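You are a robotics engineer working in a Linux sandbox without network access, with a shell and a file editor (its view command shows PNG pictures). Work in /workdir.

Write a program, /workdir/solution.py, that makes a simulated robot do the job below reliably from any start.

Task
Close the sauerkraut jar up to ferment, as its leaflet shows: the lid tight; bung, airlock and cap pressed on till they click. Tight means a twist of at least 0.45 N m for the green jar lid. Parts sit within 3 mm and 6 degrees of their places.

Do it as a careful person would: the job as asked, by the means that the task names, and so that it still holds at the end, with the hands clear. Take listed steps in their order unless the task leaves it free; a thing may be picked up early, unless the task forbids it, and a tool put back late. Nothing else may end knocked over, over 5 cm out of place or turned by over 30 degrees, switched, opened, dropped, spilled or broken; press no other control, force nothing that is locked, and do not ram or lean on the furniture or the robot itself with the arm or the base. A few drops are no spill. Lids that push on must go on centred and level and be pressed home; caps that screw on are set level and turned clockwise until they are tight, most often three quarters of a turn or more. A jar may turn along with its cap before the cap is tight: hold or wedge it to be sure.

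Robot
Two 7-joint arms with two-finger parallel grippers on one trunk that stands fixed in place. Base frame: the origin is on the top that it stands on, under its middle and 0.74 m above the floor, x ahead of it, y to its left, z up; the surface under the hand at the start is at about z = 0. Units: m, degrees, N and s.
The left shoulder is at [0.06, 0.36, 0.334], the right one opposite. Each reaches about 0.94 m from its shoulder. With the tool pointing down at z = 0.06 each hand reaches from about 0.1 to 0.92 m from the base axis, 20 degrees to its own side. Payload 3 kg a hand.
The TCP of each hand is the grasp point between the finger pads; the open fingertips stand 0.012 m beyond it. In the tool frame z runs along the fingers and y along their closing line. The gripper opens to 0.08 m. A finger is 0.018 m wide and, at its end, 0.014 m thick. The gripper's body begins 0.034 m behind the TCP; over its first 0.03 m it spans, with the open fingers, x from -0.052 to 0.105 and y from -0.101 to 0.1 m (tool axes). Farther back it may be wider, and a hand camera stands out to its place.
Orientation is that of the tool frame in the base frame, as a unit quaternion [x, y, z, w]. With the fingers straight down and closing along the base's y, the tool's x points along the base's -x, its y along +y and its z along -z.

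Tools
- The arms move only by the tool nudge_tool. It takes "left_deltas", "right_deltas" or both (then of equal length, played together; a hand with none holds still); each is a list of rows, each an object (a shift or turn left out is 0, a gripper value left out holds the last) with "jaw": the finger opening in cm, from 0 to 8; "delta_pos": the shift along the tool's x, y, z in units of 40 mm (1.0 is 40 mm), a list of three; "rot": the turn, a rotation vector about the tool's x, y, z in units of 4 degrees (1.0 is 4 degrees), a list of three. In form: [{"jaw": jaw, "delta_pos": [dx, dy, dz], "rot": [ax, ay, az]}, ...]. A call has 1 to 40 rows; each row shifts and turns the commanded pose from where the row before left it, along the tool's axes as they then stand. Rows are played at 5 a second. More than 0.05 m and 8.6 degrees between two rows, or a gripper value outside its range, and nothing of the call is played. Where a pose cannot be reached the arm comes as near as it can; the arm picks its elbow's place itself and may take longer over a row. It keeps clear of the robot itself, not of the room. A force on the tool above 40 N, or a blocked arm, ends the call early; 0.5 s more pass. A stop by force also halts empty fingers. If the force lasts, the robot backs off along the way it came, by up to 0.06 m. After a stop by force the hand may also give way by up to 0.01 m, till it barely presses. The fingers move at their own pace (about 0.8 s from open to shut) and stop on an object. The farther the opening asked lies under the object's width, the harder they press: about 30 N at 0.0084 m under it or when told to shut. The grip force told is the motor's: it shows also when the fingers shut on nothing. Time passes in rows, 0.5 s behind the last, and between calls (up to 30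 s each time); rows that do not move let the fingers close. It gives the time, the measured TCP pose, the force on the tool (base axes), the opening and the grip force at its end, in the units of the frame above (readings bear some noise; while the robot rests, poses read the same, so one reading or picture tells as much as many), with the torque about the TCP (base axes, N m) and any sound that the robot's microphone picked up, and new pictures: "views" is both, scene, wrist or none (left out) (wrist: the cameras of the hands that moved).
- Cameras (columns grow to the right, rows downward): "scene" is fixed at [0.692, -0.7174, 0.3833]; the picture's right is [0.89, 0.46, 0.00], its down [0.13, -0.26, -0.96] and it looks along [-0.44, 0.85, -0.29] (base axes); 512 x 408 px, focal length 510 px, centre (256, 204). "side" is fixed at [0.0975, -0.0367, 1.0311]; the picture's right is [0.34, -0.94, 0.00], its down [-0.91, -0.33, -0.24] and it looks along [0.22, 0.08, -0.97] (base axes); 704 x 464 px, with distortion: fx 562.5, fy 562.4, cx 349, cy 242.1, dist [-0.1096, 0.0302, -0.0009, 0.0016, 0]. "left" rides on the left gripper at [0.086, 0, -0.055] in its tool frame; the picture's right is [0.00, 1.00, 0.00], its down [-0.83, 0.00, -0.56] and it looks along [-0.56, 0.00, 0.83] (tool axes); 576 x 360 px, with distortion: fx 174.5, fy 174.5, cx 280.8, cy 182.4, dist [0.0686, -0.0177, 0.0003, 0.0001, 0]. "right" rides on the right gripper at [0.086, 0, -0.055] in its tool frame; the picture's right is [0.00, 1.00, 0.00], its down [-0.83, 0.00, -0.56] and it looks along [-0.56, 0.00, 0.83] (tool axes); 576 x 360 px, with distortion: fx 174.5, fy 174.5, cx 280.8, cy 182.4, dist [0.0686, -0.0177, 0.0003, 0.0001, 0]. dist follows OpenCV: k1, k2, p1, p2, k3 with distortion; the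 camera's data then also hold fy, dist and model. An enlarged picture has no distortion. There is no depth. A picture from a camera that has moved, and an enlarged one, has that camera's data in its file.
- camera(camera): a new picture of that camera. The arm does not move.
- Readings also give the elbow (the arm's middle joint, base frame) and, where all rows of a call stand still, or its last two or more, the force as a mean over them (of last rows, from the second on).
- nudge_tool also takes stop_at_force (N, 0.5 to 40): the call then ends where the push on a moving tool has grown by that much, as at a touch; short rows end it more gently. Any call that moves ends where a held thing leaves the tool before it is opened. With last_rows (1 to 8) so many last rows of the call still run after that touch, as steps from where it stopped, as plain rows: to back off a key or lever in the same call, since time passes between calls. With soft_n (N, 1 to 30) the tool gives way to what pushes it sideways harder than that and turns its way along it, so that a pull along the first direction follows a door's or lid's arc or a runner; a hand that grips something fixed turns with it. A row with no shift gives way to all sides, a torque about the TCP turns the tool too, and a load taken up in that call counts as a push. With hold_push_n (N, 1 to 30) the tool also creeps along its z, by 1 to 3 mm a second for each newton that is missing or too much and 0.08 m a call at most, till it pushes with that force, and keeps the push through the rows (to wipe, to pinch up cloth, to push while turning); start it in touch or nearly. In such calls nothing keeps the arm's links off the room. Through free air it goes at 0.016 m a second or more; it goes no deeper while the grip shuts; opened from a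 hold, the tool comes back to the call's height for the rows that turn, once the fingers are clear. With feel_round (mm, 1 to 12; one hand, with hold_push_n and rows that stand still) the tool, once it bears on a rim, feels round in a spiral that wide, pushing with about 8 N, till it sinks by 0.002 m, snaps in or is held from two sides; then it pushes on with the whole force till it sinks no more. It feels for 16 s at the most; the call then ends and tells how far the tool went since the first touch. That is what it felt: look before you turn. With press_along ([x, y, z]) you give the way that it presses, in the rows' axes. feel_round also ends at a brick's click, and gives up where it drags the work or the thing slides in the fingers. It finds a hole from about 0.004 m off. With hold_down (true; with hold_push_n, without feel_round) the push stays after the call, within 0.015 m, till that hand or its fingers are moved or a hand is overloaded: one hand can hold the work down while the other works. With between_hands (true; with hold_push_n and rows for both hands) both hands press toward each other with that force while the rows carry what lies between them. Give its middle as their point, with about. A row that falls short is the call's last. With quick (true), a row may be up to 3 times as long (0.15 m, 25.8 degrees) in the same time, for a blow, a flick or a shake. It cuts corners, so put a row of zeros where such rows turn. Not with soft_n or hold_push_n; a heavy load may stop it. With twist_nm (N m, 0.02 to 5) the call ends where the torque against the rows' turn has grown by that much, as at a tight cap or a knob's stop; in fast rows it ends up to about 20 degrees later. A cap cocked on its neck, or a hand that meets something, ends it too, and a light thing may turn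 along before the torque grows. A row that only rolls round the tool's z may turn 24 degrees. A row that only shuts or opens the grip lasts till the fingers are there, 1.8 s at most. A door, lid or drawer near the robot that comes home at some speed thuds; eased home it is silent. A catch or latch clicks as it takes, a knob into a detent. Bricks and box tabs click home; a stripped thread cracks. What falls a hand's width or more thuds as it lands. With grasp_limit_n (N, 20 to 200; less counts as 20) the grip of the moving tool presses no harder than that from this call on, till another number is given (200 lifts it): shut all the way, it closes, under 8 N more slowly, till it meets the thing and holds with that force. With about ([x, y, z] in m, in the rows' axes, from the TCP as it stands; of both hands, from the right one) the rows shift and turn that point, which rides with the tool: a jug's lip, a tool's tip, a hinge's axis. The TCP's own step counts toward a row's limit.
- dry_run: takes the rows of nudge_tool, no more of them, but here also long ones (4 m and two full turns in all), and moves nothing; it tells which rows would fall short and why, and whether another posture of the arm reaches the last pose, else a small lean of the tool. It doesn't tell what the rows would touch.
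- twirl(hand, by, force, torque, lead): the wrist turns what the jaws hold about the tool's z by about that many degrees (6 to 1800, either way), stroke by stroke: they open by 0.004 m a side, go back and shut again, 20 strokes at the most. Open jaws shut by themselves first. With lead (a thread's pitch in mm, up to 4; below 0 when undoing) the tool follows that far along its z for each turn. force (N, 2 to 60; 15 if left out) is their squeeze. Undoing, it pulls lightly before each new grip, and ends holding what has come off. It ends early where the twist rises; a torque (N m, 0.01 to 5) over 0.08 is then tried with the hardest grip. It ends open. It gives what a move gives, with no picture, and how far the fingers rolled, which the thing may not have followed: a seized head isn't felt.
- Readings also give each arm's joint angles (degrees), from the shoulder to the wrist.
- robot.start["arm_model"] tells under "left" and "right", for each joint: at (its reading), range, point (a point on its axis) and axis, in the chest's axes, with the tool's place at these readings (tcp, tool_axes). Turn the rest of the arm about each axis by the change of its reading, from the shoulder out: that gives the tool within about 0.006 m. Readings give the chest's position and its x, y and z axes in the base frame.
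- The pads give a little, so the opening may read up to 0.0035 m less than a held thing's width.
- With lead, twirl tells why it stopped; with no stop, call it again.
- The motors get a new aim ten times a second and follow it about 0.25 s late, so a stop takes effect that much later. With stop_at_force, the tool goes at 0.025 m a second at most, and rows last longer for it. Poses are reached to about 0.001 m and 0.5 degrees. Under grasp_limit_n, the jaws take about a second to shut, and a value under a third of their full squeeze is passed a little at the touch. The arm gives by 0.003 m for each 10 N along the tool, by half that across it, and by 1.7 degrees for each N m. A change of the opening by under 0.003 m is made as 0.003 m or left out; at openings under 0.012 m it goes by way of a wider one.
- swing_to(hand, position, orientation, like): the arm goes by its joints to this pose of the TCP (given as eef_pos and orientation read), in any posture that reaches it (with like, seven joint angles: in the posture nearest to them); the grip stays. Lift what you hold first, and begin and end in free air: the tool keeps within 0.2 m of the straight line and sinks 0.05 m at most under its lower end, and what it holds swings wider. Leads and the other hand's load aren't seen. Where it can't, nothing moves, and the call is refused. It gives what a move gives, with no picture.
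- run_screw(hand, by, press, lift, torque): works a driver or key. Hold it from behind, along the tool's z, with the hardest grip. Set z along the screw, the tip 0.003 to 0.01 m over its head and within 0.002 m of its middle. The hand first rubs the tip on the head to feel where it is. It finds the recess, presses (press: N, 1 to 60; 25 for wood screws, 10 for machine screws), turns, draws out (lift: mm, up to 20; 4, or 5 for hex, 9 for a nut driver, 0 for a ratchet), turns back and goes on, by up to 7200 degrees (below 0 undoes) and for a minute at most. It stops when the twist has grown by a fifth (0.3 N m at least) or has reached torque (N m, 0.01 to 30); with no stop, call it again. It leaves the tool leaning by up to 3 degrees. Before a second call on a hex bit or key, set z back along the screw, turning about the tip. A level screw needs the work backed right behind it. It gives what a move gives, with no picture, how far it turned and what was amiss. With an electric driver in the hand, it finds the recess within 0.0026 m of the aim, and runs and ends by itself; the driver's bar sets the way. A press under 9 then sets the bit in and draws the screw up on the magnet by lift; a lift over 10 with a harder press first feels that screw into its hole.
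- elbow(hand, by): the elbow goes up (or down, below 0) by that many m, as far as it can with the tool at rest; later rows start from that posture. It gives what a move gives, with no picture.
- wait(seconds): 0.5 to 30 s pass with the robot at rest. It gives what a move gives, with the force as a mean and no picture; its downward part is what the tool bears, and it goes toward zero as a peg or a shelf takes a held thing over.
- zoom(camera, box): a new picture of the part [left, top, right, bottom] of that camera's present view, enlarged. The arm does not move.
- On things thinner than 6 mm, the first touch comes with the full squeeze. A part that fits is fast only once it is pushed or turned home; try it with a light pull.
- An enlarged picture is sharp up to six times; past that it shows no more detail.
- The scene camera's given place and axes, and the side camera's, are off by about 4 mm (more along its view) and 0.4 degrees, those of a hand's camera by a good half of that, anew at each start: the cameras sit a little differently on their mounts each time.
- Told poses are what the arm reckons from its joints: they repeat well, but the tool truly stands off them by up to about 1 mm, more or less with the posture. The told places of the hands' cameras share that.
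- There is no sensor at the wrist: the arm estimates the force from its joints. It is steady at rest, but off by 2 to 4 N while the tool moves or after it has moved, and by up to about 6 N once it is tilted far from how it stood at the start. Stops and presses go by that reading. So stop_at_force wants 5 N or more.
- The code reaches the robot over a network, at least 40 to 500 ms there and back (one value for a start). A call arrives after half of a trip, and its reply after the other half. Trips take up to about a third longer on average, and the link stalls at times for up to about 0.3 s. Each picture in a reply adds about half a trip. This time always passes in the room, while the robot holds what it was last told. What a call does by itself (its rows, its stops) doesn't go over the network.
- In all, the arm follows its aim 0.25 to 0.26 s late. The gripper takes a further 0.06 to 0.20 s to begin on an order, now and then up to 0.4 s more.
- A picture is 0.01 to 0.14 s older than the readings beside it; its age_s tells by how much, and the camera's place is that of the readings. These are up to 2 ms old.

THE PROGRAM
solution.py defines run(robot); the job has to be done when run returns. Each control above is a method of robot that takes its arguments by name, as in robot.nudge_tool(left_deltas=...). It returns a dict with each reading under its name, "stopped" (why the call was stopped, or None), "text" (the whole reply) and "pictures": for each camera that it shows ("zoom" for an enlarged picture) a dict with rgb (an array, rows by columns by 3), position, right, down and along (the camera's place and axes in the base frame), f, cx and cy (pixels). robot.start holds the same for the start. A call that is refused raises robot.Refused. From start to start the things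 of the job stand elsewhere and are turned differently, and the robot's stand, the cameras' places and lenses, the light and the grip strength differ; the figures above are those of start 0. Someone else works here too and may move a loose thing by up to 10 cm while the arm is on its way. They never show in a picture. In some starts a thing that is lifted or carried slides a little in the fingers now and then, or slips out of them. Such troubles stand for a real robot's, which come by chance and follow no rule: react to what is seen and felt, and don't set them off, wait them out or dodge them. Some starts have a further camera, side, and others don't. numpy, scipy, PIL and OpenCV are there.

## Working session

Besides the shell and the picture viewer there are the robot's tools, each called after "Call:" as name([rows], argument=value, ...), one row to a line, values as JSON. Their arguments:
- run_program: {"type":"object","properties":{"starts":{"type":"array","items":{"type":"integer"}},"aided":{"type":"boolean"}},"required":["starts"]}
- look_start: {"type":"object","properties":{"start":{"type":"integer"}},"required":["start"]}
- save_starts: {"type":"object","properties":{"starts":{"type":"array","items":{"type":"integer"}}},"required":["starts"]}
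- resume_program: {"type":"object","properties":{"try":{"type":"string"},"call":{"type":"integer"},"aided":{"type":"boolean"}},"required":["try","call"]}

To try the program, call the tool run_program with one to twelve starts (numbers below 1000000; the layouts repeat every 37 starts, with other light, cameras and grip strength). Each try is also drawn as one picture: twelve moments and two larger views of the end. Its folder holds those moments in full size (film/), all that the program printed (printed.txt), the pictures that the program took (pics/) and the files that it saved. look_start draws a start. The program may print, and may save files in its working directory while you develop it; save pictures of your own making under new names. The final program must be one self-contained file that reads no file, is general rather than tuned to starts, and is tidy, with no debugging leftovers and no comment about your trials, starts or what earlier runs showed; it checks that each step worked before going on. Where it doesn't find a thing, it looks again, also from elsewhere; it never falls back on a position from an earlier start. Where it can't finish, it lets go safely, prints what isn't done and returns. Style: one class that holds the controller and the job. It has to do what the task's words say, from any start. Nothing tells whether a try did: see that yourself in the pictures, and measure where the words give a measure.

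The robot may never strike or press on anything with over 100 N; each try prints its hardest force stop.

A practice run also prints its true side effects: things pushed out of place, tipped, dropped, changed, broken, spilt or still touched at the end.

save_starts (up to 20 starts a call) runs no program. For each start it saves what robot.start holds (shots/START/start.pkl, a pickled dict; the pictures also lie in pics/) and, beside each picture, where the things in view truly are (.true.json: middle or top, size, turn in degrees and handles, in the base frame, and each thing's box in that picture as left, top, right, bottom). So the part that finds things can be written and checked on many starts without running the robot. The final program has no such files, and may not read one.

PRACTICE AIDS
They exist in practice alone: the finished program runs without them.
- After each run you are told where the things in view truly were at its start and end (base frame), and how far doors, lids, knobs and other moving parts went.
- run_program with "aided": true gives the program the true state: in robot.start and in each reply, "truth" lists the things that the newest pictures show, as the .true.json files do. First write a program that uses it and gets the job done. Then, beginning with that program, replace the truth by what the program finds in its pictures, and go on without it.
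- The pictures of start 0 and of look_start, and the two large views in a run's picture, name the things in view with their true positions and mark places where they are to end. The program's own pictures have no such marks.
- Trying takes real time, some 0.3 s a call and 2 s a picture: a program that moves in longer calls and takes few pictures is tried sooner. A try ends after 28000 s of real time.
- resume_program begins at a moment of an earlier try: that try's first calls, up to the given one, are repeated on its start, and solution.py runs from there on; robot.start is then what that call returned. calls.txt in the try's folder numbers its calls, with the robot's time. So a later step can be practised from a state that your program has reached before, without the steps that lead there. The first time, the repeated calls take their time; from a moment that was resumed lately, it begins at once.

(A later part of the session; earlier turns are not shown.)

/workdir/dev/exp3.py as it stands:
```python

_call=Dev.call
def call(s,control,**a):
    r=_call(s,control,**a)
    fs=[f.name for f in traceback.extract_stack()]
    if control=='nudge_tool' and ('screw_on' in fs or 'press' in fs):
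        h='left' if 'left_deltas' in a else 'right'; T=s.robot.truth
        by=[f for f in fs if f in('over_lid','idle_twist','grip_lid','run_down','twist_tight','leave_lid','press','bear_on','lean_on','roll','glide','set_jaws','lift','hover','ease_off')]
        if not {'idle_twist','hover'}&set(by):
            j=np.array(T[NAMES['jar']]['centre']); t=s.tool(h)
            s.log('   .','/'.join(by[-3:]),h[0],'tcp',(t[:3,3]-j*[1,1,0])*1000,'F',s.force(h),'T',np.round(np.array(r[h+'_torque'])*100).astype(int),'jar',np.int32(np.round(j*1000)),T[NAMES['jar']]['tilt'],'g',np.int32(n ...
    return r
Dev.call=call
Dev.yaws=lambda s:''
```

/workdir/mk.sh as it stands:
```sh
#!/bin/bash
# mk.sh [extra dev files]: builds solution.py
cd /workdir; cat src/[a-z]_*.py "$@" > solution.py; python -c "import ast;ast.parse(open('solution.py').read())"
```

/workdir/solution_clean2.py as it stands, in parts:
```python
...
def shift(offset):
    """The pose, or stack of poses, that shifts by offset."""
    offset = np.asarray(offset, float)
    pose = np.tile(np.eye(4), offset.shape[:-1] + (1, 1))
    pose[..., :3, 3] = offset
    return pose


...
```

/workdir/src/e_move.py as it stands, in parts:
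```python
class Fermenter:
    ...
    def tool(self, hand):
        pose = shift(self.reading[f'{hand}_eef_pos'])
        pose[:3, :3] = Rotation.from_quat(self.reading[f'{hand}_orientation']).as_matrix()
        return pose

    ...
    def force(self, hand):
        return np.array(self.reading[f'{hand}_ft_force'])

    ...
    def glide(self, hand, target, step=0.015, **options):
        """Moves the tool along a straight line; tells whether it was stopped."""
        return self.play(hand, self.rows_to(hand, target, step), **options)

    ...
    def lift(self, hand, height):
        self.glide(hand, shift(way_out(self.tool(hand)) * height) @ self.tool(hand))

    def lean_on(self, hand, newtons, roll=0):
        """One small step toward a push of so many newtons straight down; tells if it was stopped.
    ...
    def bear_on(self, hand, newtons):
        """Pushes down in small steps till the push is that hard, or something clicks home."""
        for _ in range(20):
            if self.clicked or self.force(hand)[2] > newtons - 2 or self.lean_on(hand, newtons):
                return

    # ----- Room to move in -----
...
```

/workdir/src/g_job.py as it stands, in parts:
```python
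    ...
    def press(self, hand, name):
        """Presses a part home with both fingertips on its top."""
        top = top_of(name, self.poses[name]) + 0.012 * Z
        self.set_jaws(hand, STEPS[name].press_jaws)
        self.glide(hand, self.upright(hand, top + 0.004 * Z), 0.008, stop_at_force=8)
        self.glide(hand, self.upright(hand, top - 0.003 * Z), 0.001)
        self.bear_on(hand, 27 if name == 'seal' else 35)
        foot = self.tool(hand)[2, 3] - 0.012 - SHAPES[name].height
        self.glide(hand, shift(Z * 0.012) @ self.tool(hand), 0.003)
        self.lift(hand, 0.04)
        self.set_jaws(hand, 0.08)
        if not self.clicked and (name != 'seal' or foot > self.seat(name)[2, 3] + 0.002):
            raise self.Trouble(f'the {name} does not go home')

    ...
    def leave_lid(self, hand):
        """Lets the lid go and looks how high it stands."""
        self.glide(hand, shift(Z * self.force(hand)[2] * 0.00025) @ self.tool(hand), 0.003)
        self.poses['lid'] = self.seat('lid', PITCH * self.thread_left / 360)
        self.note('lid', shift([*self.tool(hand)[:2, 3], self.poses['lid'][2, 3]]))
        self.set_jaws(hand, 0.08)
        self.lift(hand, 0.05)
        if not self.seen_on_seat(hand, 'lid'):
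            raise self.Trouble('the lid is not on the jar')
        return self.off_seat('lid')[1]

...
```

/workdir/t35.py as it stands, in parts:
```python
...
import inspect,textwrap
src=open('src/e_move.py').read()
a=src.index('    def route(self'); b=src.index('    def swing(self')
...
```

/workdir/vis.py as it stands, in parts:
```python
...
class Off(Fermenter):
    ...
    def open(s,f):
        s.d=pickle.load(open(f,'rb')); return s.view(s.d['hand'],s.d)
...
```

```bash
cd /workdir; cp solution_clean2.py solution.py; for s in 130 134; do echo "#### $s"; sed -n '/=== add lid/,/=== add bung/p' runs/093_start$s/log.txt | grep -E "   \. |GUARD|TWIST|TROUBLE" | cut -c1-170; done
```

```text
#### 130
[232 307]    . over_lid/set_jaws/set_jaws l tcp [  0.    0.5 205.2] F [-0.1  0.9  0.2] T [-13   1   8] jar [262   2  59] 0 g [ 0 -1]
[233 308]    . over_lid/glide l tcp [ -0.8   0.6 169.6] F [1.4 1.  1.1] T [-11  15  13] jar [262   2  59] 0 g [ 0 -1]
[234 310]    . grip_lid/grip_lid/glide l tcp [  0.    0.5 148.6] F [ 0.2  0.3 -0.3] T [-8 -2 15] jar [262   2  59] 0 g [ 0 -1]
[235 312]    . grip_lid/grip_lid/glide l tcp [  0.3   0.2 146.9] F [-0.7  0.8  0.4] T [-12  -5  10] jar [262   2  59] 0 g [ 0 -1]
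[236 314]    . grip_lid/set_jaws/set_jaws l tcp [  0.3   0.2 146.9] F [-0.4  0.4 -0.2] T [-11  -4  12] jar [262   2  59] 0 g [ 0 -1]
[237 315]    . bear_on/bear_on/lean_on l tcp [  0.3   0.2 146.9] F [-1.7  2.5  5.5] T [-10  -5   9] jar [262   2  59] 0 g [ 0 -1]
[238 316]    . bear_on/bear_on/lean_on l tcp [  0.3   0.2 146.9] F [-0.4 -2.1  4.4] T [-5  1 12] jar [262   2  59] 0 g [ 0 -1]
[239 317]    . bear_on/bear_on/lean_on l tcp [  0.3   0.2 146.9] F [-0.8 -1.5  6.7] T [-3  3 11] jar [262   2  59] 0 g [ 0 -1]
[240 318]    . bear_on/bear_on/lean_on l tcp [  0.3   0.2 146.9] F [-1.4 -0.5  9.6] T [-2  4 12] jar [262   2  59] 0 g [ 0 -1]
[241 324]    . run_down/run_down/roll l tcp [  0.    0.4 142.5] F [-1.8 -0.4 13.7] T [12 25 14] jar [262   2  59] 0 g [ 0 -1]
[242 325]    . leave_lid/glide l tcp [  0.    0.4 142.5] F [-0.1 -2.9  5.8] T [ 7 20 11] jar [262   2  59] 0 g [ 0 -1]
[243 326]    . leave_lid/set_jaws/set_jaws l tcp [  0.    0.4 142.6] F [-0.2 -0.4  1.2] T [ 0 16  9] jar [262   2  59] 0 g [ 0 -1]
[244 328]    . leave_lid/lift/glide l tcp [  0.3   1.7 191. ] F [ 0.1 -0.9 -1.6] T [7 5 7] jar [262   2  59] 0 g [ 0 -1]
[254 343]    . over_lid/set_jaws/set_jaws l tcp [ -0.3   0.1 200.6] F [-0.2 -0.2  0.1] T [ 10 -10  21] jar [262   2  59] 0 g [ 0 -1]
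[255 344]    . over_lid/glide l tcp [  0.7  -0.6 165.3] F [0.5 0.9 0.8] T [-13  -6  21] jar [262   2  59] 0 g [ 0 -1]
[256 346]    . grip_lid/grip_lid/glide l tcp [  0.8  -0.5 143.6] F [-0.2  0.3  1.1] T [-6 -9  4] jar [262   2  59] 0 g [ 0 -1]
[257 347]    . grip_lid/grip_lid/glide l tcp [  0.9  -0.4 142.3] F [-0.7  0.5  3.9] T [-2 -4  7] jar [262   2  59] 0 g [ 0 -1]
[258 349]    . grip_lid/set_jaws/set_jaws l tcp [  0.1   0.1 142.4] F [-0.2  1.9  5.3] T [ 1  6 16] jar [262   2  59] 0 g [0 0]
[259 350]    . bear_on/bear_on/lean_on l tcp [  0.1   0.1 142.4] F [-0.1  1.8  5.3] T [ 2  6 16] jar [262   2  59] 0 g [0 0]
[260 351]    . bear_on/bear_on/lean_on l tcp [  0.1   0.1 142.3] F [-2.2 -0.2  7.7] T [ 5  9 19] jar [262   2  59] 0 g [0 0]
[261 352]    . bear_on/bear_on/lean_on l tcp [  0.1   0.1 142.3] F [-2.4 -0.1  7.6] T [ 4  8 18] jar [262   2  59] 0 g [0 0]
[262 353]    . bear_on/bear_on/lean_on l tcp [  0.1   0.1 142.3] F [-2.9  0.8 10.4] T [ 5 10 17] jar [262   2  59] 0 g [0 0]
[263 358]    . run_down/run_down/roll l tcp [  0.4   0.1 139.1] F [-1.7 -0.3 12.2] T [18 11 12] jar [262   2  59] 0 g [0 0]
[264 358]    . leave_lid/glide l tcp [  0.4   0.1 139.1] F [ 0.2 -3.8  3. ] T [11 12 10] jar [262   2  59] 0 g [0 0]
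[265 360]    . leave_lid/set_jaws/set_jaws l tcp [  0.4   0.1 139.1] F [ 0.  -0.4 -0.1] T [4 3 7] jar [262   2  59] 0 g [0 0]
[266 362]    . leave_lid/lift/glide l tcp [  0.3   0.9 187.7] F [ 0.1 -0.2 -4. ] T [-5  5  7] jar [262   2  59] 0 g [0 0]
[273 370]    . over_lid/set_jaws/set_jaws l tcp [  0.3   0.9 197.6] F [ 0.9  0.9 -1.1] T [-23   3  18] jar [262   2  59] 0 g [0 0]
[274 371]    . over_lid/glide l tcp [  0.4   0.4 162.4] F [0.1 0.2 0.5] T [-14   9  12] jar [262   2  59] 0 g [0 0]
[282 377] * TWIST idle 0.13 ['20', '19', '22', '22', '12', '19', '5', '0'] [ 50.   -5.   10.8 153.9   2.   31.4  -5.3]
[283 379]    . grip_lid/grip_lid/glide l tcp [  0.3   0.9 140.6] F [0.9 1.3 0.2] T [-23  22  23] jar [262   2  59] 0 g [0 0]
[284 381]    . grip_lid/grip_lid/glide l tcp [  1.4  -0.1 139.1] F [-0.3  2.8  6.4] T [-12  -5  22] jar [262   2  59] 0 g [0 0]
[285 382]    . grip_lid/set_jaws/set_jaws l tcp [ -0.1  -0.5 139.2] F [-1.1  3.2  7.4] T [-19  11  14] jar [263   2  59] 0 g [-1  0]
[286 383]    . bear_on/bear_on/lean_on l tcp [ -0.1  -0.5 139.2] F [-1.1  3.3  7.1] T [-19   9  20] jar [263   2  59] 0 g [-1  0]
[287 384]    . bear_on/bear_on/lean_on l tcp [ -0.1  -0.5 139.2] F [-0.1 -0.4  8.4] T [-6  4 17] jar [263   2  59] 0 g [-1  0]
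[288 385]    . bear_on/bear_on/lean_on l tcp [ -0.1  -0.5 139.2] F [-0.6  0.4 11.1] T [-8  6 23] jar [263   2  59] 0 g [-1  0]
[289 386]    . twist_tight/twist_tight/lean_on l tcp [ -0.1  -0.5 139.2] F [-1.4 -0.4 10.4] T [-6 -2 30] jar [263   2  59] 0 g [-1  0]
[290 387]    . twist_tight/twist_tight/lean_on l tcp [ -0.1  -0.5 139.1] F [-1.4 -0.6  9.4] T [  2 -12  57] jar [263   2  59] 0 g [-1  0]
[291 388]    . twist_tight/twist_tight/lean_on l tcp [ -0.1  -0.5 139.1] F [-3.9  2.  18.1] T [-8 -9 40] jar [263   2  59] 0 g [-1  0]
[292 389]    . twist_tight/twist_tight/lean_on l tcp [ -0.1  -0.5 139.1] F [-0.5  1.2 19.9] T [12 -7 52] jar [263   2  59] 0 g [-1  0]
[293 390]    . twist_tight/twist_tight/lean_on l tcp [ -0.1  -0.5 139.1] F [-1.8  1.7 21.8] T [ -7 -13  75] jar [263   2  59] 0 g [-1  0]
[294 391]    . twist_tight/twist_tight/lean_on l tcp [ -0.1  -0.5 139.1] F [-2.2  2.1 22.6] T [ -1 -20  81] jar [263   2  59] 0 g [-1  0]
[295 392]    . twist_tight/twist_tight/lean_on l tcp [  0.   -0.6 139. ] F [-2.5  2.7 25. ] T [  8 -15  84] jar [263   2  59] 0 g [0 0]
[295 392] * TWIST True 7 30/10/1 57/9/1 40/18/4 52/19/1 75/21/2 81/22/3 84/25/3 z 139.0 
[296 393]    . leave_lid/glide l tcp [  0.5  -0.3 139.1] F [ 1.6 -3.7  6.5] T [  7 -14  27] jar [262   2  59] 0 g [0 0]
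[297 395]    . leave_lid/set_jaws/set_jaws l tcp [  0.5  -0.3 139.2] F [ 0.4 -0.1  0.7] T [-6  2 11] jar [262   2  59] 0 g [0 0]
[298 396]    . leave_lid/lift/glide l tcp [ -0.4   2.6 186.2] F [ 0.3 -0.4 -1.6] T [-6 18  4] jar [262   2  59] 0 g [0 0]
#### 134
[176 309]    . over_lid/set_jaws/set_jaws l tcp [  0.4   0.1 206.1] F [ 1.3 -0.1  0.1] T [ 3 20 -4] jar [238   2  59] 0 g [ 0 -1]
[177 311]    . over_lid/glide l tcp [  0.4  -0.1 170.8] F [1.3 0.5 0.1] T [ 6 19  2] jar [238   2  59] 0 g [ 0 -1]
[178 313]    . grip_lid/grip_lid/glide l tcp [  1.2   1.4 149.5] F [ 1.3 -0.2 -0.6] T [ 2 14  8] jar [238   2  59] 0 g [ 0 -1]
[179 314]    . grip_lid/grip_lid/glide l tcp [  0.7   0.5 147.4] F [2.2 1.4 4.9] T [2 0 8] jar [238   2  59] 0 g [ 0 -1]
[180 317]    . grip_lid/set_jaws/set_jaws l tcp [  0.6   0.2 147.4] F [-1.6  1.4  5.6] T [ -2 -16  10] jar [238   2  59] 0 g [ 0 -1]
[181 318]    . bear_on/bear_on/lean_on l tcp [  0.6   0.2 147.4] F [1.3 2.3 7.9] T [  2 -17   4] jar [238   2  59] 0 g [ 0 -1]
[182 319]    . bear_on/bear_on/lean_on l tcp [  0.6   0.2 147.4] F [1.2 2.3 7.8] T [  0 -18   2] jar [238   2  59] 0 g [ 0 -1]
[183 321]    . bear_on/bear_on/lean_on l tcp [  0.6   0.2 147.4] F [1.1 2.1 7.8] T [  3 -17   3] jar [238   2  59] 0 g [ 0 -1]
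[184 322]    . bear_on/bear_on/lean_on l tcp [  0.6   0.2 147.4] F [ 0.1  0.2 10.4] T [  4 -16   3] jar [238   2  59] 0 g [ 0 -1]
[185 328]    . run_down/run_down/roll l tcp [  0.9   0.  143. ] F [ 0.7  1.6 12.7] T [-11  34  10] jar [238   2  59] 0 g [ 0 -1]
[186 330]    . leave_lid/glide l tcp [  0.9   0.  143.1] F [ 2.2 -1.5  4.6] T [-14  30   9] jar [238   2  59] 0 g [ 0 -1]
[187 332]    . leave_lid/set_jaws/set_jaws l tcp [  0.9   0.1 143.1] F [ 1.  -0.3 -0.3] T [ 2 21  5] jar [238   2  59] 0 g [ 0 -1]
[188 334]    . leave_lid/lift/glide l tcp [ -0.1   0.3 191.3] F [ 1.8  0.1 -1.3] T [13 27 -8] jar [238   2  59] 0 g [ 0 -1]
[198 353]    . over_lid/set_jaws/set_jaws l tcp [  1.6  -0.4 201.5] F [ 0.7 -0.7 -0.9] T [20 10 -3] jar [238   2  59] 0 g [ 0 -1]
[199 354]    . over_lid/glide l tcp [  0.6   0.1 166.3] F [ 1.5 -0.8 -0.8] T [22 24  2] jar [238   2  59] 0 g [ 0 -1]
[200 356]    . grip_lid/grip_lid/glide l tcp [  1.5  -0.3 145.2] F [1.3 0.1 0.2] T [ 6 12 10] jar [238   2  59] 0 g [ 0 -1]
[201 358]    . grip_lid/grip_lid/glide l tcp [  1.3  -0.6 143.2] F [-0.5  0.9  5.7] T [8 2 3] jar [238   2  59] 0 g [ 0 -1]
[202 360]    . grip_lid/set_jaws/set_jaws l tcp [  0.9  -0.1 143.2] F [-3.8  1.6  6.2] T [19  5  2] jar [238   2  59] 0 g [ 1 -1]
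[203 362]    . bear_on/bear_on/lean_on l tcp [  0.9  -0.1 143.2] F [-0.6  1.3  5.6] T [20  3 -4] jar [238   2  59] 0 g [ 1 -1]
[204 363]    . bear_on/bear_on/lean_on l tcp [  0.9  -0.2 143.2] F [-1.1  2.1  8.3] T [24  2 -5] jar [238   2  59] 0 g [ 1 -1]
[205 365]    . bear_on/bear_on/lean_on l tcp [  0.9  -0.2 143.2] F [-1.6  3.1 11.2] T [24  3 -3] jar [238   2  59] 0 g [ 1 -1]
[206 370]    . run_down/run_down/roll l tcp [  0.7  -0.5 139.9] F [-2.2  0.9 10.4] T [-16  21  14] jar [238   2  59] 0 g [ 1 -1]
[207 371]    . leave_lid/glide l tcp [ -0.3  -0.5 139.9] F [-1.5 -1.1  5.3] T [-19  21  11] jar [239   2  59] 0 g [ 0 -1]
[208 373]    . leave_lid/set_jaws/set_jaws l tcp [  0.7  -0.4 139.9] F [ 0.3 -0.1  0.4] T [5 5 6] jar [238   2  59] 0 g [ 1 -1]
[209 375]    . leave_lid/lift/glide l tcp [  1.9   0.  188.5] F [ 0.7 -1.4 -1. ] T [10 12 -6] jar [238   2  59] 0 g [ 1 -1]
[216 386]    . over_lid/set_jaws/set_jaws l tcp [  0.8  -0.5 198.5] F [-0.4 -0.4  0.7] T [8 5 3] jar [238   2  59] 0 g [ 1 -1]
[217 387]    . over_lid/glide l tcp [  1.2  -0.1 163.2] F [ 1.2 -0.4  0.1] T [ 7 27  2] jar [238   2  59] 0 g [ 1 -1]
[225 397] * TWIST idle -0.03 ['2', '1', '1', '-1', '-3', '-3', '-7', '-7'] [ 42.2  -7.3  22.2 155.9   5.2  31.   -4.5]
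[226 399]    . grip_lid/grip_lid/glide l tcp [  1.2   0.2 141.2] F [ 1.4 -0.8  0.5] T [ 7 23  0] jar [238   2  59] 0 g [ 1 -1]
[227 401]    . grip_lid/grip_lid/glide l tcp [  1.4  -0.9 140. ] F [ 1.8 -0.3  2.4] T [11 23  0] jar [238   2  59] 0 g [ 1 -1]
[228 403]    . grip_lid/set_jaws/set_jaws l tcp [  1.3  -1.  140.1] F [ 2.3 -0.3  3.2] T [ 8 39  1] jar [238   2  59] 0 g [ 1 -1]
[229 404]    . bear_on/bear_on/lean_on l tcp [  1.3  -1.  140.1] F [ 1.5 -2.7  5. ] T [ 9 44 -2] jar [238   2  59] 0 g [ 1 -1]
[230 406]    . bear_on/bear_on/lean_on l tcp [  1.3  -1.  140.1] F [ 0.6 -1.  10.2] T [11 41  6] jar [238   2  59] 0 g [ 1 -1]
[231 407]    . bear_on/bear_on/lean_on l tcp [  1.4  -1.  140.1] F [ 0.3 -0.7 11. ] T [13 45 -4] jar [238   2  59] 0 g [ 1 -1]
[232 408]    . twist_tight/twist_tight/lean_on l tcp [  1.4  -1.  140.1] F [-1.4 -1.  11.3] T [18 30  6] jar [238   2  59] 0 g [ 1 -1]
[233 410]    . twist_tight/twist_tight/lean_on l tcp [  1.4  -1.1 140.1] F [-1.2  0.3 10.8] T [-5 33 37] jar [238   2  59] 0 g [ 1 -1]
[234 410] !! GUARD [ 1. -2.]
[234 411]    . twist_tight/twist_tight/lean_on l tcp [  1.4  -1.1 140. ] F [-2.7  1.6 16.4] T [ 9 35 17] jar [238   2  59] 0 g [ 1 -2]
[235 412]    . twist_tight/twist_tight/lean_on l tcp [  1.4  -1.1 140. ] F [-0.9  2.9 21.7] T [20 41 23] jar [238   2  59] 0 g [ 1 -2]
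[236 414]    . twist_tight/twist_tight/lean_on l tcp [  0.4  -1.1 140. ] F [-1.5  0.  23.6] T [29 46 39] jar [239   2  59] 0 g [ 0 -2]
[237 415]    . twist_tight/twist_tight/lean_on l tcp [  0.4  -1.1 140. ] F [-2.8 -0.1 23.5] T [32 31 63] jar [239   2  59] 0 g [ 0 -2]
[238 416]    . twist_tight/twist_tight/lean_on l tcp [  0.5  -1.1 139.9] F [-2.6 -0.1 23.5] T [27 26 76] jar [239   2  59] 0 g [ 0 -2]
[238 416] * TWIST True 7 6/11/1 37/10/1 17/16/3 23/21/3 39/23/1 63/23/2 76/23/2 z 139.9 
[239 418]    . leave_lid/glide l tcp [  1.   -0.9 140. ] F [ 0.4 -6.2  7.1] T [ 8 58  4] jar [238   2  59] 0 g [ 0 -1]
[240 420]    . leave_lid/set_jaws/set_jaws l tcp [  0.9  -0.9 140. ] F [ 0.  -0.7  0.8] T [12 18 -3] jar [238   2  59] 0 g [ 0 -1]
[241 422]    . leave_lid/lift/glide l tcp [  0.4   0.4 187. ] F [ 1.2 -0.5 -0.8] T [15 12 -5] jar [238   2  59] 0 g [ 0 -1]
```

```bash
cd /workdir && for s in 130 134 26 15; do echo "#### $s"; grep -E "press/|/press|=== add|GUARD|leave_lid/glide|leave_lid/set_jaws" runs/093_start$s/log.txt | grep -vE "lift/glide|=== add (guard|weight|bell)" | sed 's/bear_on\/bear_on/b/; s/set_jaws\/set_jaws/jaws/' | cut -c1-150 | awk '/lean_on/{last=$0; next} {if(last){print last; last=""}; print}'; done
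```

```text
#### 130
[163 218] === add seal
[190 253]    . press/jaws l tcp [ -0.1   0.5 181.4] F [ 1.2  0.7 -0.2] T [-22   6   9] jar [262   2  59] 0 g [ 0 -1]
[191 255]    . press/glide l tcp [  0.1   0.8 142.5] F [-1.1 -0.1  1.1] T [-15  -6  19] jar [262   2  59] 0 g [ 0 -1]
[192 257]    . press/glide l tcp [ -0.1   0.7 138.5] F [-1.9  2.8  9.4] T [-7  0 17] jar [262   2  59] 0 g [ 0 -1]
[200 266]    . press/glide l tcp [ -1.4   2.6 137. ] F [ 0.8 -0.4 -0.3] T [-8  6  7] jar [262   2  59] 0 g [ 0 -1]
[202 268]    . press/jaws l tcp [ -1.5   2.9 177.2] F [ 0.4  0.8 -2.4] T [-20  -1   0] jar [262   2  59] 0 g [ 0 -1]
[202 268] === add lid
[242 325]    . leave_lid/glide l tcp [  0.    0.4 142.5] F [-0.1 -2.9  5.8] T [ 7 20 11] jar [262   2  59] 0 g [ 0 -1]
[243 326]    . leave_lid/jaws l tcp [  0.    0.4 142.6] F [-0.2 -0.4  1.2] T [ 0 16  9] jar [262   2  59] 0 g [ 0 -1]
[264 358]    . leave_lid/glide l tcp [  0.4   0.1 139.1] F [ 0.2 -3.8  3. ] T [11 12 10] jar [262   2  59] 0 g [0 0]
[265 360]    . leave_lid/jaws l tcp [  0.4   0.1 139.1] F [ 0.  -0.4 -0.1] T [4 3 7] jar [262   2  59] 0 g [0 0]
[296 393]    . leave_lid/glide l tcp [  0.5  -0.3 139.1] F [ 1.6 -3.7  6.5] T [  7 -14  27] jar [262   2  59] 0 g [0 0]
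[297 395]    . leave_lid/jaws l tcp [  0.5  -0.3 139.2] F [ 0.4 -0.1  0.7] T [-6  2 11] jar [262   2  59] 0 g [0 0]
[302 398] === add bung
[332 445]    . press/jaws r tcp [  0.3   0.4 216.3] F [-1.4  0.4 -0.1] T [-11 -10  -2] jar [262   2  59] 0 g [0 0]
[333 447]    . press/glide r tcp [  0.4   0.5 178.3] F [-1.3  0.7  0.5] T [ -9 -22  -1] jar [262   2  59] 0 g [0 0]
[334 449]    . press/glide r tcp [  0.3  -0.3 173.8] F [-0.7 -0.3  6.6] T [  4   2 -10] jar [262   2  59] 0 g [0 0]
[340 456]    . press/glide r tcp [ -1.8  -2.2 171.2] F [-1.5  0.5 -1.5] T [ -2 -19 -13] jar [262   2  59] 0 g [0 0]
[342 458]    . press/jaws r tcp [ -1.8  -3.2 211.1] F [-1.1  0.5 -0.4] T [-9 -7 -6] jar [262   2  59] 0 g [0 0]
[342 458] === add body
[380 515]    . press/jaws r tcp [  0.3  -0.4 266. ] F [-1.  -0.4  1.2] T [  3 -17  -5] jar [262   2  59] 0 g [0 0]
[381 517]    . press/glide r tcp [ -0.1   0.2 226.3] F [-1.7  0.7  1.3] T [-11 -13  -1] jar [262   2  59] 0 g [0 0]
[382 519]    . press/glide r tcp [  0.1   0.9 223.3] F [-1.7 -0.3  4.6] T [ -7 -11  -1] jar [262   2  59] 0 g [0 0]
[387 525]    . press/glide r tcp [ -1.3  -1.7 223.2] F [ 0.1  0.5 -0.3] T [ -3   0 -18] jar [262   2  59] 0 g [0 0]
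[389 528]    . press/jaws r tcp [ -1.   -1.7 262.8] F [-0.2  0.4 -0.7] T [-5 -2  1] jar [262   2  59] 0 g [0 0]
[445 645] === add cap
[479 692]    . press/jaws r tcp [  0.2   0.  269.6] F [-0.2  1.1  0.8] T [-1 -3  3] jar [262   2  59] 0 g [0 0]
[480 695]    . press/glide r tcp [  0.3  -0.3 229.6] F [-1.3  0.7  0.5] T [ -2 -11   1] jar [262   2  59] 0 g [0 0]
[481 697]    . press/glide r tcp [  0.4   0.  226.3] F [-0.5 -1.   7.1] T [ 9 -5 -5] jar [262   2  59] 0 g [0 0]
[484 700]    . press/glide r tcp [  0.   -1.6 230.6] F [-0.8 -0.3  0. ] T [ 6 -7 -5] jar [262   2  59] 0 g [0 0]
[486 703]    . press/jaws r tcp [  0.   -1.6 270.5] F [-1.8 -0.1  0.5] T [  0 -26   0] jar [262   2  59] 0 g [0 0]
#### 134
[104 181] === add seal
[135 238]    . press/jaws l tcp [  0.   -0.7 180.8] F [ 0.5  0.1 -1.5] T [ 6 20 -5] jar [238   2  59] 0 g [ 0 -1]
[136 240]    . press/glide l tcp [ -0.5  -0.6 142.9] F [ 0.7 -0.3 -1.9] T [ 2 15  3] jar [238   2  59] 0 g [ 0 -1]
[137 243]    . press/glide l tcp [  0.   -0.7 138.2] F [-0.6  1.9  6.1] T [ 8 20  6] jar [238   2  59] 0 g [ 0 -1]
[144 253]    . press/glide l tcp [ -0.7   1.3 139.2] F [ 1.1  0.2 -0.6] T [-3 16 -1] jar [238   2  59] 0 g [ 0 -1]
[146 256]    . press/jaws l tcp [ -1.    1.2 178.7] F [ 0.6 -0.6 -0.6] T [ 2 16  3] jar [238   2  59] 0 g [ 0 -1]
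[146 256] === add lid
[186 330]    . leave_lid/glide l tcp [  0.9   0.  143.1] F [ 2.2 -1.5  4.6] T [-14  30   9] jar [238   2  59] 0 g [ 0 -1]
[187 332]    . leave_lid/jaws l tcp [  0.9   0.1 143.1] F [ 1.  -0.3 -0.3] T [ 2 21  5] jar [238   2  59] 0 g [ 0 -1]
[207 371]    . leave_lid/glide l tcp [ -0.3  -0.5 139.9] F [-1.5 -1.1  5.3] T [-19  21  11] jar [239   2  59] 0 g [ 0 -1]
[208 373]    . leave_lid/jaws l tcp [  0.7  -0.4 139.9] F [ 0.3 -0.1  0.4] T [5 5 6] jar [238   2  59] 0 g [ 1 -1]
[234 410] !! GUARD [ 1. -2.]
[239 418]    . leave_lid/glide l tcp [  1.   -0.9 140. ] F [ 0.4 -6.2  7.1] T [ 8 58  4] jar [238   2  59] 0 g [ 0 -1]
[240 420]    . leave_lid/jaws l tcp [  0.9  -0.9 140. ] F [ 0.  -0.7  0.8] T [12 18 -3] jar [238   2  59] 0 g [ 0 -1]
[245 424] === add bung
[284 500]    . press/jaws r tcp [  0.6  -0.9 219. ] F [-0.7  1.4  2.9] T [-23  -8   9] jar [238   2  59] 0 g [ 0 -1]
[285 502]    . press/glide r tcp [  0.7  -0.6 179.7] F [-1.3  0.4  1.2] T [ -9  -9 -10] jar [238   2  59] 0 g [ 0 -1]
[286 504]    . press/glide r tcp [  0.4  -0.1 175.7] F [-1.8  0.2  5.4] T [-18  -5  18] jar [238   2  59] 0 g [ 0 -1]
[292 513]    . press/glide r tcp [ -1.1  -2.9 172.6] F [-0.4  1.8 -0.1] T [-13  -7 -12] jar [238   2  59] 0 g [ 0 -1]
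[294 517]    . press/jaws r tcp [ -0.4  -2.  213.1] F [0.1 0.9 0.7] T [-22  -2   2] jar [238   2  59] 0 g [ 0 -1]
[294 517] === add body
[327 580]    . press/jaws r tcp [  0.3  -0.6 267.1] F [-1.  -0.9  1. ] T [ 10  -6 -11] jar [238   2  59] 0 g [ 0 -1]
[328 582]    . press/glide r tcp [ -0.5  -1.6 227.6] F [0.  0.9 1.9] T [-3 -7  2] jar [238   2  59] 0 g [ 0 -1]
[329 585]    . press/glide r tcp [ -0.6   0.6 223.6] F [-1.5 -1.2  9.9] T [-14 -26  -5] jar [238   2  59] 0 g [ 0 -1]
[332 590]    . press/glide r tcp [ -2.5  -1.2 226.8] F [-0.5  0.6  1.2] T [-22   1   9] jar [238   2  59] 0 g [ 0 -1]
[334 593]    . press/jaws r tcp [ -1.8  -1.  266.7] F [-1.8  0.7  1.1] T [-20  -8  20] jar [238   2  59] 0 g [ 0 -1]
[365 654] === add cap
[393 703]    . press/jaws r tcp [  0.7  -0.5 270.7] F [-1.2  0.9  1.7] T [ -7 -10  -9] jar [238   2  59] 0 g [ 0 -1]
[394 706]    . press/glide r tcp [  0.8  -0.5 231.3] F [0.  0.1 2. ] T [-12   0   0] jar [238   2  59] 0 g [ 0 -1]
[395 708]    . press/glide r tcp [  0.5  -0.1 227.7] F [-0.3 -0.6  8.9] T [14  2  2] jar [238   2  59] 0 g [ 0 -1]
[398 713]    . press/glide r tcp [ -0.8  -1.7 231.2] F [ 0.2 -0.1 -0.3] T [5 1 0] jar [238   2  59] 0 g [ 0 -1]
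[400 717]    . press/jaws r tcp [ -0.6  -2.2 270.9] F [-0.7  0.3  2.2] T [ -3 -27 -10] jar [238   2  59] 0 g [ 0 -1]
#### 26
[96 136] === add seal
[123 176]    . press/jaws l tcp [ -0.2  -0.9 183.4] F [-0.1 -1.7 -0.2] T [ 8  3 -9] jar [406 -17  59] 0 g [1 0]
[124 178]    . press/glide l tcp [  1.5  -0.5 144.3] F [ 1.6 -2.   0.2] T [ 36  25 -18] jar [406 -17  59] 0 g [1 0]
[125 180]    . press/glide l tcp [  1.7  -0.5 140.8] F [-1.1 -0.1  7.5] T [30 29 -8] jar [406 -17  59] 0 g [1 0]
[136 193]    . press/glide l tcp [ -0.6   0.8 135.6] F [ 1.5 -1.8  1.3] T [  6  20 -10] jar [406 -17  59] 0 g [1 0]
[138 196]    . press/jaws l tcp [ -0.9   1.2 175.2] F [ 1.4 -1.1 -0.4] T [  6  31 -16] jar [406 -17  59] 0 g [1 0]
[138 196] === add lid
[177 256]    . leave_lid/glide l tcp [ -0.1  -0.3 143. ] F [-0.5  0.6  6.3] T [ 15 -11 -18] jar [406 -17  59] 0 g [ 1 -1]
[178 258]    . leave_lid/jaws l tcp [ -0.1  -0.3 143. ] F [ 1.  -0.9  0.5] T [  8  10 -19] jar [406 -17  59] 0 g [ 1 -1]
[199 292]    . leave_lid/glide l tcp [  0.4  -0.7 139.6] F [ 3.6 -1.4  3.5] T [ 24  11 -11] jar [406 -17  59] 0 g [ 1 -1]
[200 294]    . leave_lid/jaws l tcp [ -0.9  -0.8 139.5] F [ 0.1 -1.   4. ] T [ 21  26 -12] jar [406 -17  59] 0 g [ 1 -1]
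[227 326] !! GUARD [ 2. -1.]
[231 332]    . leave_lid/glide l tcp [ -0.3  -0.9 139.5] F [ 3.8 -4.7 11.6] T [31  6  6] jar [406 -17  59] 0 g [ 1 -1]
[232 333]    . leave_lid/jaws l tcp [ -0.3  -0.9 139.5] F [ 1.4 -1.9  0.1] T [ 16  25 -10] jar [406 -17  59] 0 g [ 1 -1]
[237 337] === add bung
[268 389]    . press/jaws r tcp [  0.1  -0.5 215.5] F [-0.1 -0.3  0.9] T [17 -5 16] jar [406 -17  59] 0 g [ 1 -1]
[269 392]    . press/glide r tcp [ -1.4  -1.7 177. ] F [ 0.7 -0.4  1.3] T [19  8 10] jar [406 -17  59] 0 g [ 1 -1]
[270 394]    . press/glide r tcp [ -0.2  -0.5 172.2] F [-1.3 -1.7  6. ] T [ 9 12 18] jar [406 -17  59] 0 g [ 1 -1]
[276 401]    . press/glide r tcp [ -1.9  -2.8 169.7] F [-1.4 -0.5  0.8] T [ 22 -12  13] jar [406 -17  59] 0 g [ 1 -1]
[278 404]    . press/jaws r tcp [ -2.4  -3.4 209.3] F [ 0.3 -1.   1. ] T [ 11 -16  -2] jar [406 -17  59] 0 g [ 1 -1]
[278 404] === add body
[311 460]    . press/jaws r tcp [ -1.   -1.2 265.1] F [-1.3  0.8  0. ] T [ -6 -36   1] jar [406 -17  59] 0 g [ 1 -1]
[312 462]    . press/glide r tcp [  0.3  -0.8 226.1] F [ 0.1 -0.3  0.9] T [ -7 -14   3] jar [406 -17  59] 0 g [ 1 -1]
[313 465]    . press/glide r tcp [  0.1   0.  222.2] F [-0.4 -1.   7.6] T [-5 -2  5] jar [406 -17  59] 0 g [ 1 -1]
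[317 470]    . press/glide r tcp [ -1.7  -1.9 223.5] F [0.3 0.5 0.2] T [-4 -3 -5] jar [406 -17  59] 0 g [ 1 -1]
[319 473]    . press/jaws r tcp [ -1.8  -1.5 263.4] F [ 0.8 -1.1 -0.2] T [11 -6 -5] jar [406 -17  59] 0 g [ 1 -1]
[346 512] === add cap
[382 570]    . press/jaws r tcp [ -1.   -1.  269.2] F [-0.1 -0.4  1.9] T [ 9 -1  0] jar [406 -17  59] 0 g [ 1 -1]
[383 572]    . press/glide r tcp [ -1.   -0.9 230.2] F [ 0.2 -0.7  1.7] T [5 1 9] jar [406 -17  59] 0 g [ 1 -1]
[384 574]    . press/glide r tcp [ -0.2  -0.1 226.1] F [ 0.4 -0.7  7. ] T [ 1  3 14] jar [406 -17  59] 0 g [ 1 -1]
[388 579]    . press/glide r tcp [ -2.   -1.8 227.6] F [0.8 0.4 0.1] T [-1 -4  3] jar [406 -17  59] 0 g [ 1 -1]
[390 582]    . press/jaws r tcp [ -1.9  -1.4 267.8] F [-0.3  0.6 -0.5] T [-3 -2  0] jar [406 -17  59] 0 g [ 1 -1]
#### 15
[56 81] !! GUARD [ 1. -2.]
[68 99] !! GUARD [0. 0.]
[115 173] === add seal
[141 212]    . press/jaws l tcp [  1.1  -1.1 183.3] F [0.8 0.7 0. ] T [  8   2 -30] jar [347  14  59] 0 g [ 0 -1]
[142 214]    . press/glide l tcp [  0.4  -0.3 143.9] F [0.6 1.4 0.4] T [-6 13 20] jar [347  14  59] 0 g [ 0 -1]
[143 217]    . press/glide l tcp [  0.8  -0.8 140.5] F [-0.7  3.3  5.3] T [-15  30  12] jar [347  14  59] 0 g [ 0 -1]
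[152 228]    . press/glide l tcp [ -0.3   1.7 136.6] F [ 0.3  1.4 -0.6] T [  1   9 -27] jar [347  14  59] 0 g [0 0]
[154 231]    . press/jaws l tcp [ -0.4   2.2 176.2] F [ 1.1  1.6 -0.2] T [-12  13  -1] jar [347  14  59] 0 g [0 0]
[154 231] === add lid
[195 296]    . leave_lid/glide l tcp [  0.4  -0.5 142.4] F [3.  1.8 5. ] T [-14  -8  10] jar [347  13  59] 0 g [0 0]
[196 299]    . leave_lid/jaws l tcp [  0.3  -0.4 142.4] F [1.2 1.7 0.4] T [-2 10  8] jar [347  13  59] 0 g [0 0]
[217 336]    . leave_lid/glide l tcp [  0.    0.1 139.2] F [-1.3 -1.8  3.6] T [16 21  8] jar [347  13  59] 0 g [0 0]
[218 337]    . leave_lid/jaws l tcp [  0.4   0.4 139.3] F [ 0.6 -0.7  3.1] T [  8  18 -19] jar [347  13  59] 0 g [0 0]
[264 395]    . leave_lid/glide l tcp [ -0.2  -1.2 139.4] F [ 1.4 -3.9  8.3] T [-19  33  33] jar [346  14  59] 0 g [ 0 -1]
[265 398]    . leave_lid/jaws l tcp [ -0.3  -1.2 139.5] F [ 0.7  1.4 -0.3] T [-22  11   3] jar [346  14  59] 0 g [-1 -1]
[270 401] === add bung
[280 422] === add bung
[313 476]    . press/jaws r tcp [ -0.6  -1.1 221. ] F [ 0.8  1.1 -0.9] T [-14   7   5] jar [346  14  59] 0 g [-1 -1]
[314 479]    . press/glide r tcp [ -0.7   0.6 182. ] F [ 0.4 -0.5 -0.9] T [-3 -5  8] jar [346  14  59] 0 g [-1 -1]
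[315 481]    . press/glide r tcp [  0.    0.4 177.4] F [-2.4 -4.   9.3] T [-13  -2   6] jar [346  14  59] 0 g [-1 -1]
[322 490]    . press/glide r tcp [ -2.1  -3.4 171. ] F [ 1.5  0.6 -0.9] T [-4  8  1] jar [346  14  59] 0 g [-1 -1]
[324 494]    . press/jaws r tcp [ -2.4  -2.7 211.1] F [-1.1  0.8 -1.5] T [-15 -13 -19] jar [346  14  59] 0 g [-1 -1]
[324 494] === add body
[354 542]    . press/jaws r tcp [ -0.5  -0.9 264.7] F [-0.5 -0.4 -0.6] T [  3 -10  -7] jar [346  14  59] 0 g [-1 -1]
[355 544]    . press/glide r tcp [ -1.1  -1.5 226.3] F [ 0.2 -0.7 -0.3] T [ 3  9 18] jar [346  14  59] 0 g [-1 -1]
[356 547]    . press/glide r tcp [ -0.7  -0.9 222.5] F [-0.2  0.3  5.8] T [ 1  2 18] jar [346  14  59] 0 g [-1 -1]
[361 553]    . press/glide r tcp [ -3.   -3.  221.6] F [ 0.6  0.6 -0.7] T [-1 10 -1] jar [346  14  59] 0 g [-1 -1]
[363 556]    . press/jaws r tcp [ -2.8  -3.2 261.8] F [-0.3 -0.5 -0.7] T [ -1  -5 -17] jar [346  14  59] 0 g [-1 -1]
[391 602] === add cap
[421 655]    . press/jaws r tcp [ -0.9  -0.7 269.3] F [-0.5  0.7 -0.1] T [-13  -7   7] jar [346  14  59] 0 g [-1 -1]
[422 657]    . press/glide r tcp [ -2.   -1.3 230.8] F [0.7 1.2 0.8] T [-4  5  1] jar [346  14  59] 0 g [-1 -1]
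[423 660]    . press/glide r tcp [ -0.8   0.4 226.6] F [-0.6 -0.3  6.1] T [-9 -1  7] jar [346  14  59] 0 g [-1 -1]
[427 665]    . press/glide r tcp [ -1.5  -1.7 227.8] F [0.2 0.9 1.3] T [ -3 -13  -6] jar [346  14  59] 0 g [-1 -1]
[429 668]    . press/jaws r tcp [ -1.5  -1.  268.1] F [-0.5  1.1 -0.1] T [ -5  -4 -12] jar [346  14  59] 0 g [-1 -1]
```

```bash
cd /workdir && python - <<'E'
p='src/e_move.py'; s=open(p).read()
old='''            if self.clicked or self.force(hand)[2] > newtons - 2 or self.lean_on(hand, newtons):
                return
'''
new=old+'''
    def ease_off(self, hand):
        """Takes a push back the way that it came, so that the jar is not drawn sideways."""
        for _ in range(8):
            if self.force(hand)[2] < 7 or self.lean_on(hand, 0):
                return
'''
assert s.count(old)==1; open(p,'w').write(s.replace(old,new))
p='src/g_job.py'; s=open(p).read()
old='''        self.glide(hand, shift(Z * self.force(hand)[2] * 0.00025) @ self.tool(hand), 0.003)
'''
assert s.count(old)==1; s=s.replace(old,'        self.ease_off(hand)\n')
old='''        self.glide(hand, shift(Z * 0.012) @ self.tool(hand), 0.003)
        self.lift(hand, 0.04)
'''
assert s.count(old)==1; s=s.replace(old,'''        self.ease_off(hand)
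        self.glide(hand, shift(Z * 0.008) @ self.tool(hand), 0.003)
        self.lift(hand, 0.04)
''')
open(p,'w').write(s)
E
./mk.sh dev/log.py dev/exp3.py
```

```text
(no output)
```

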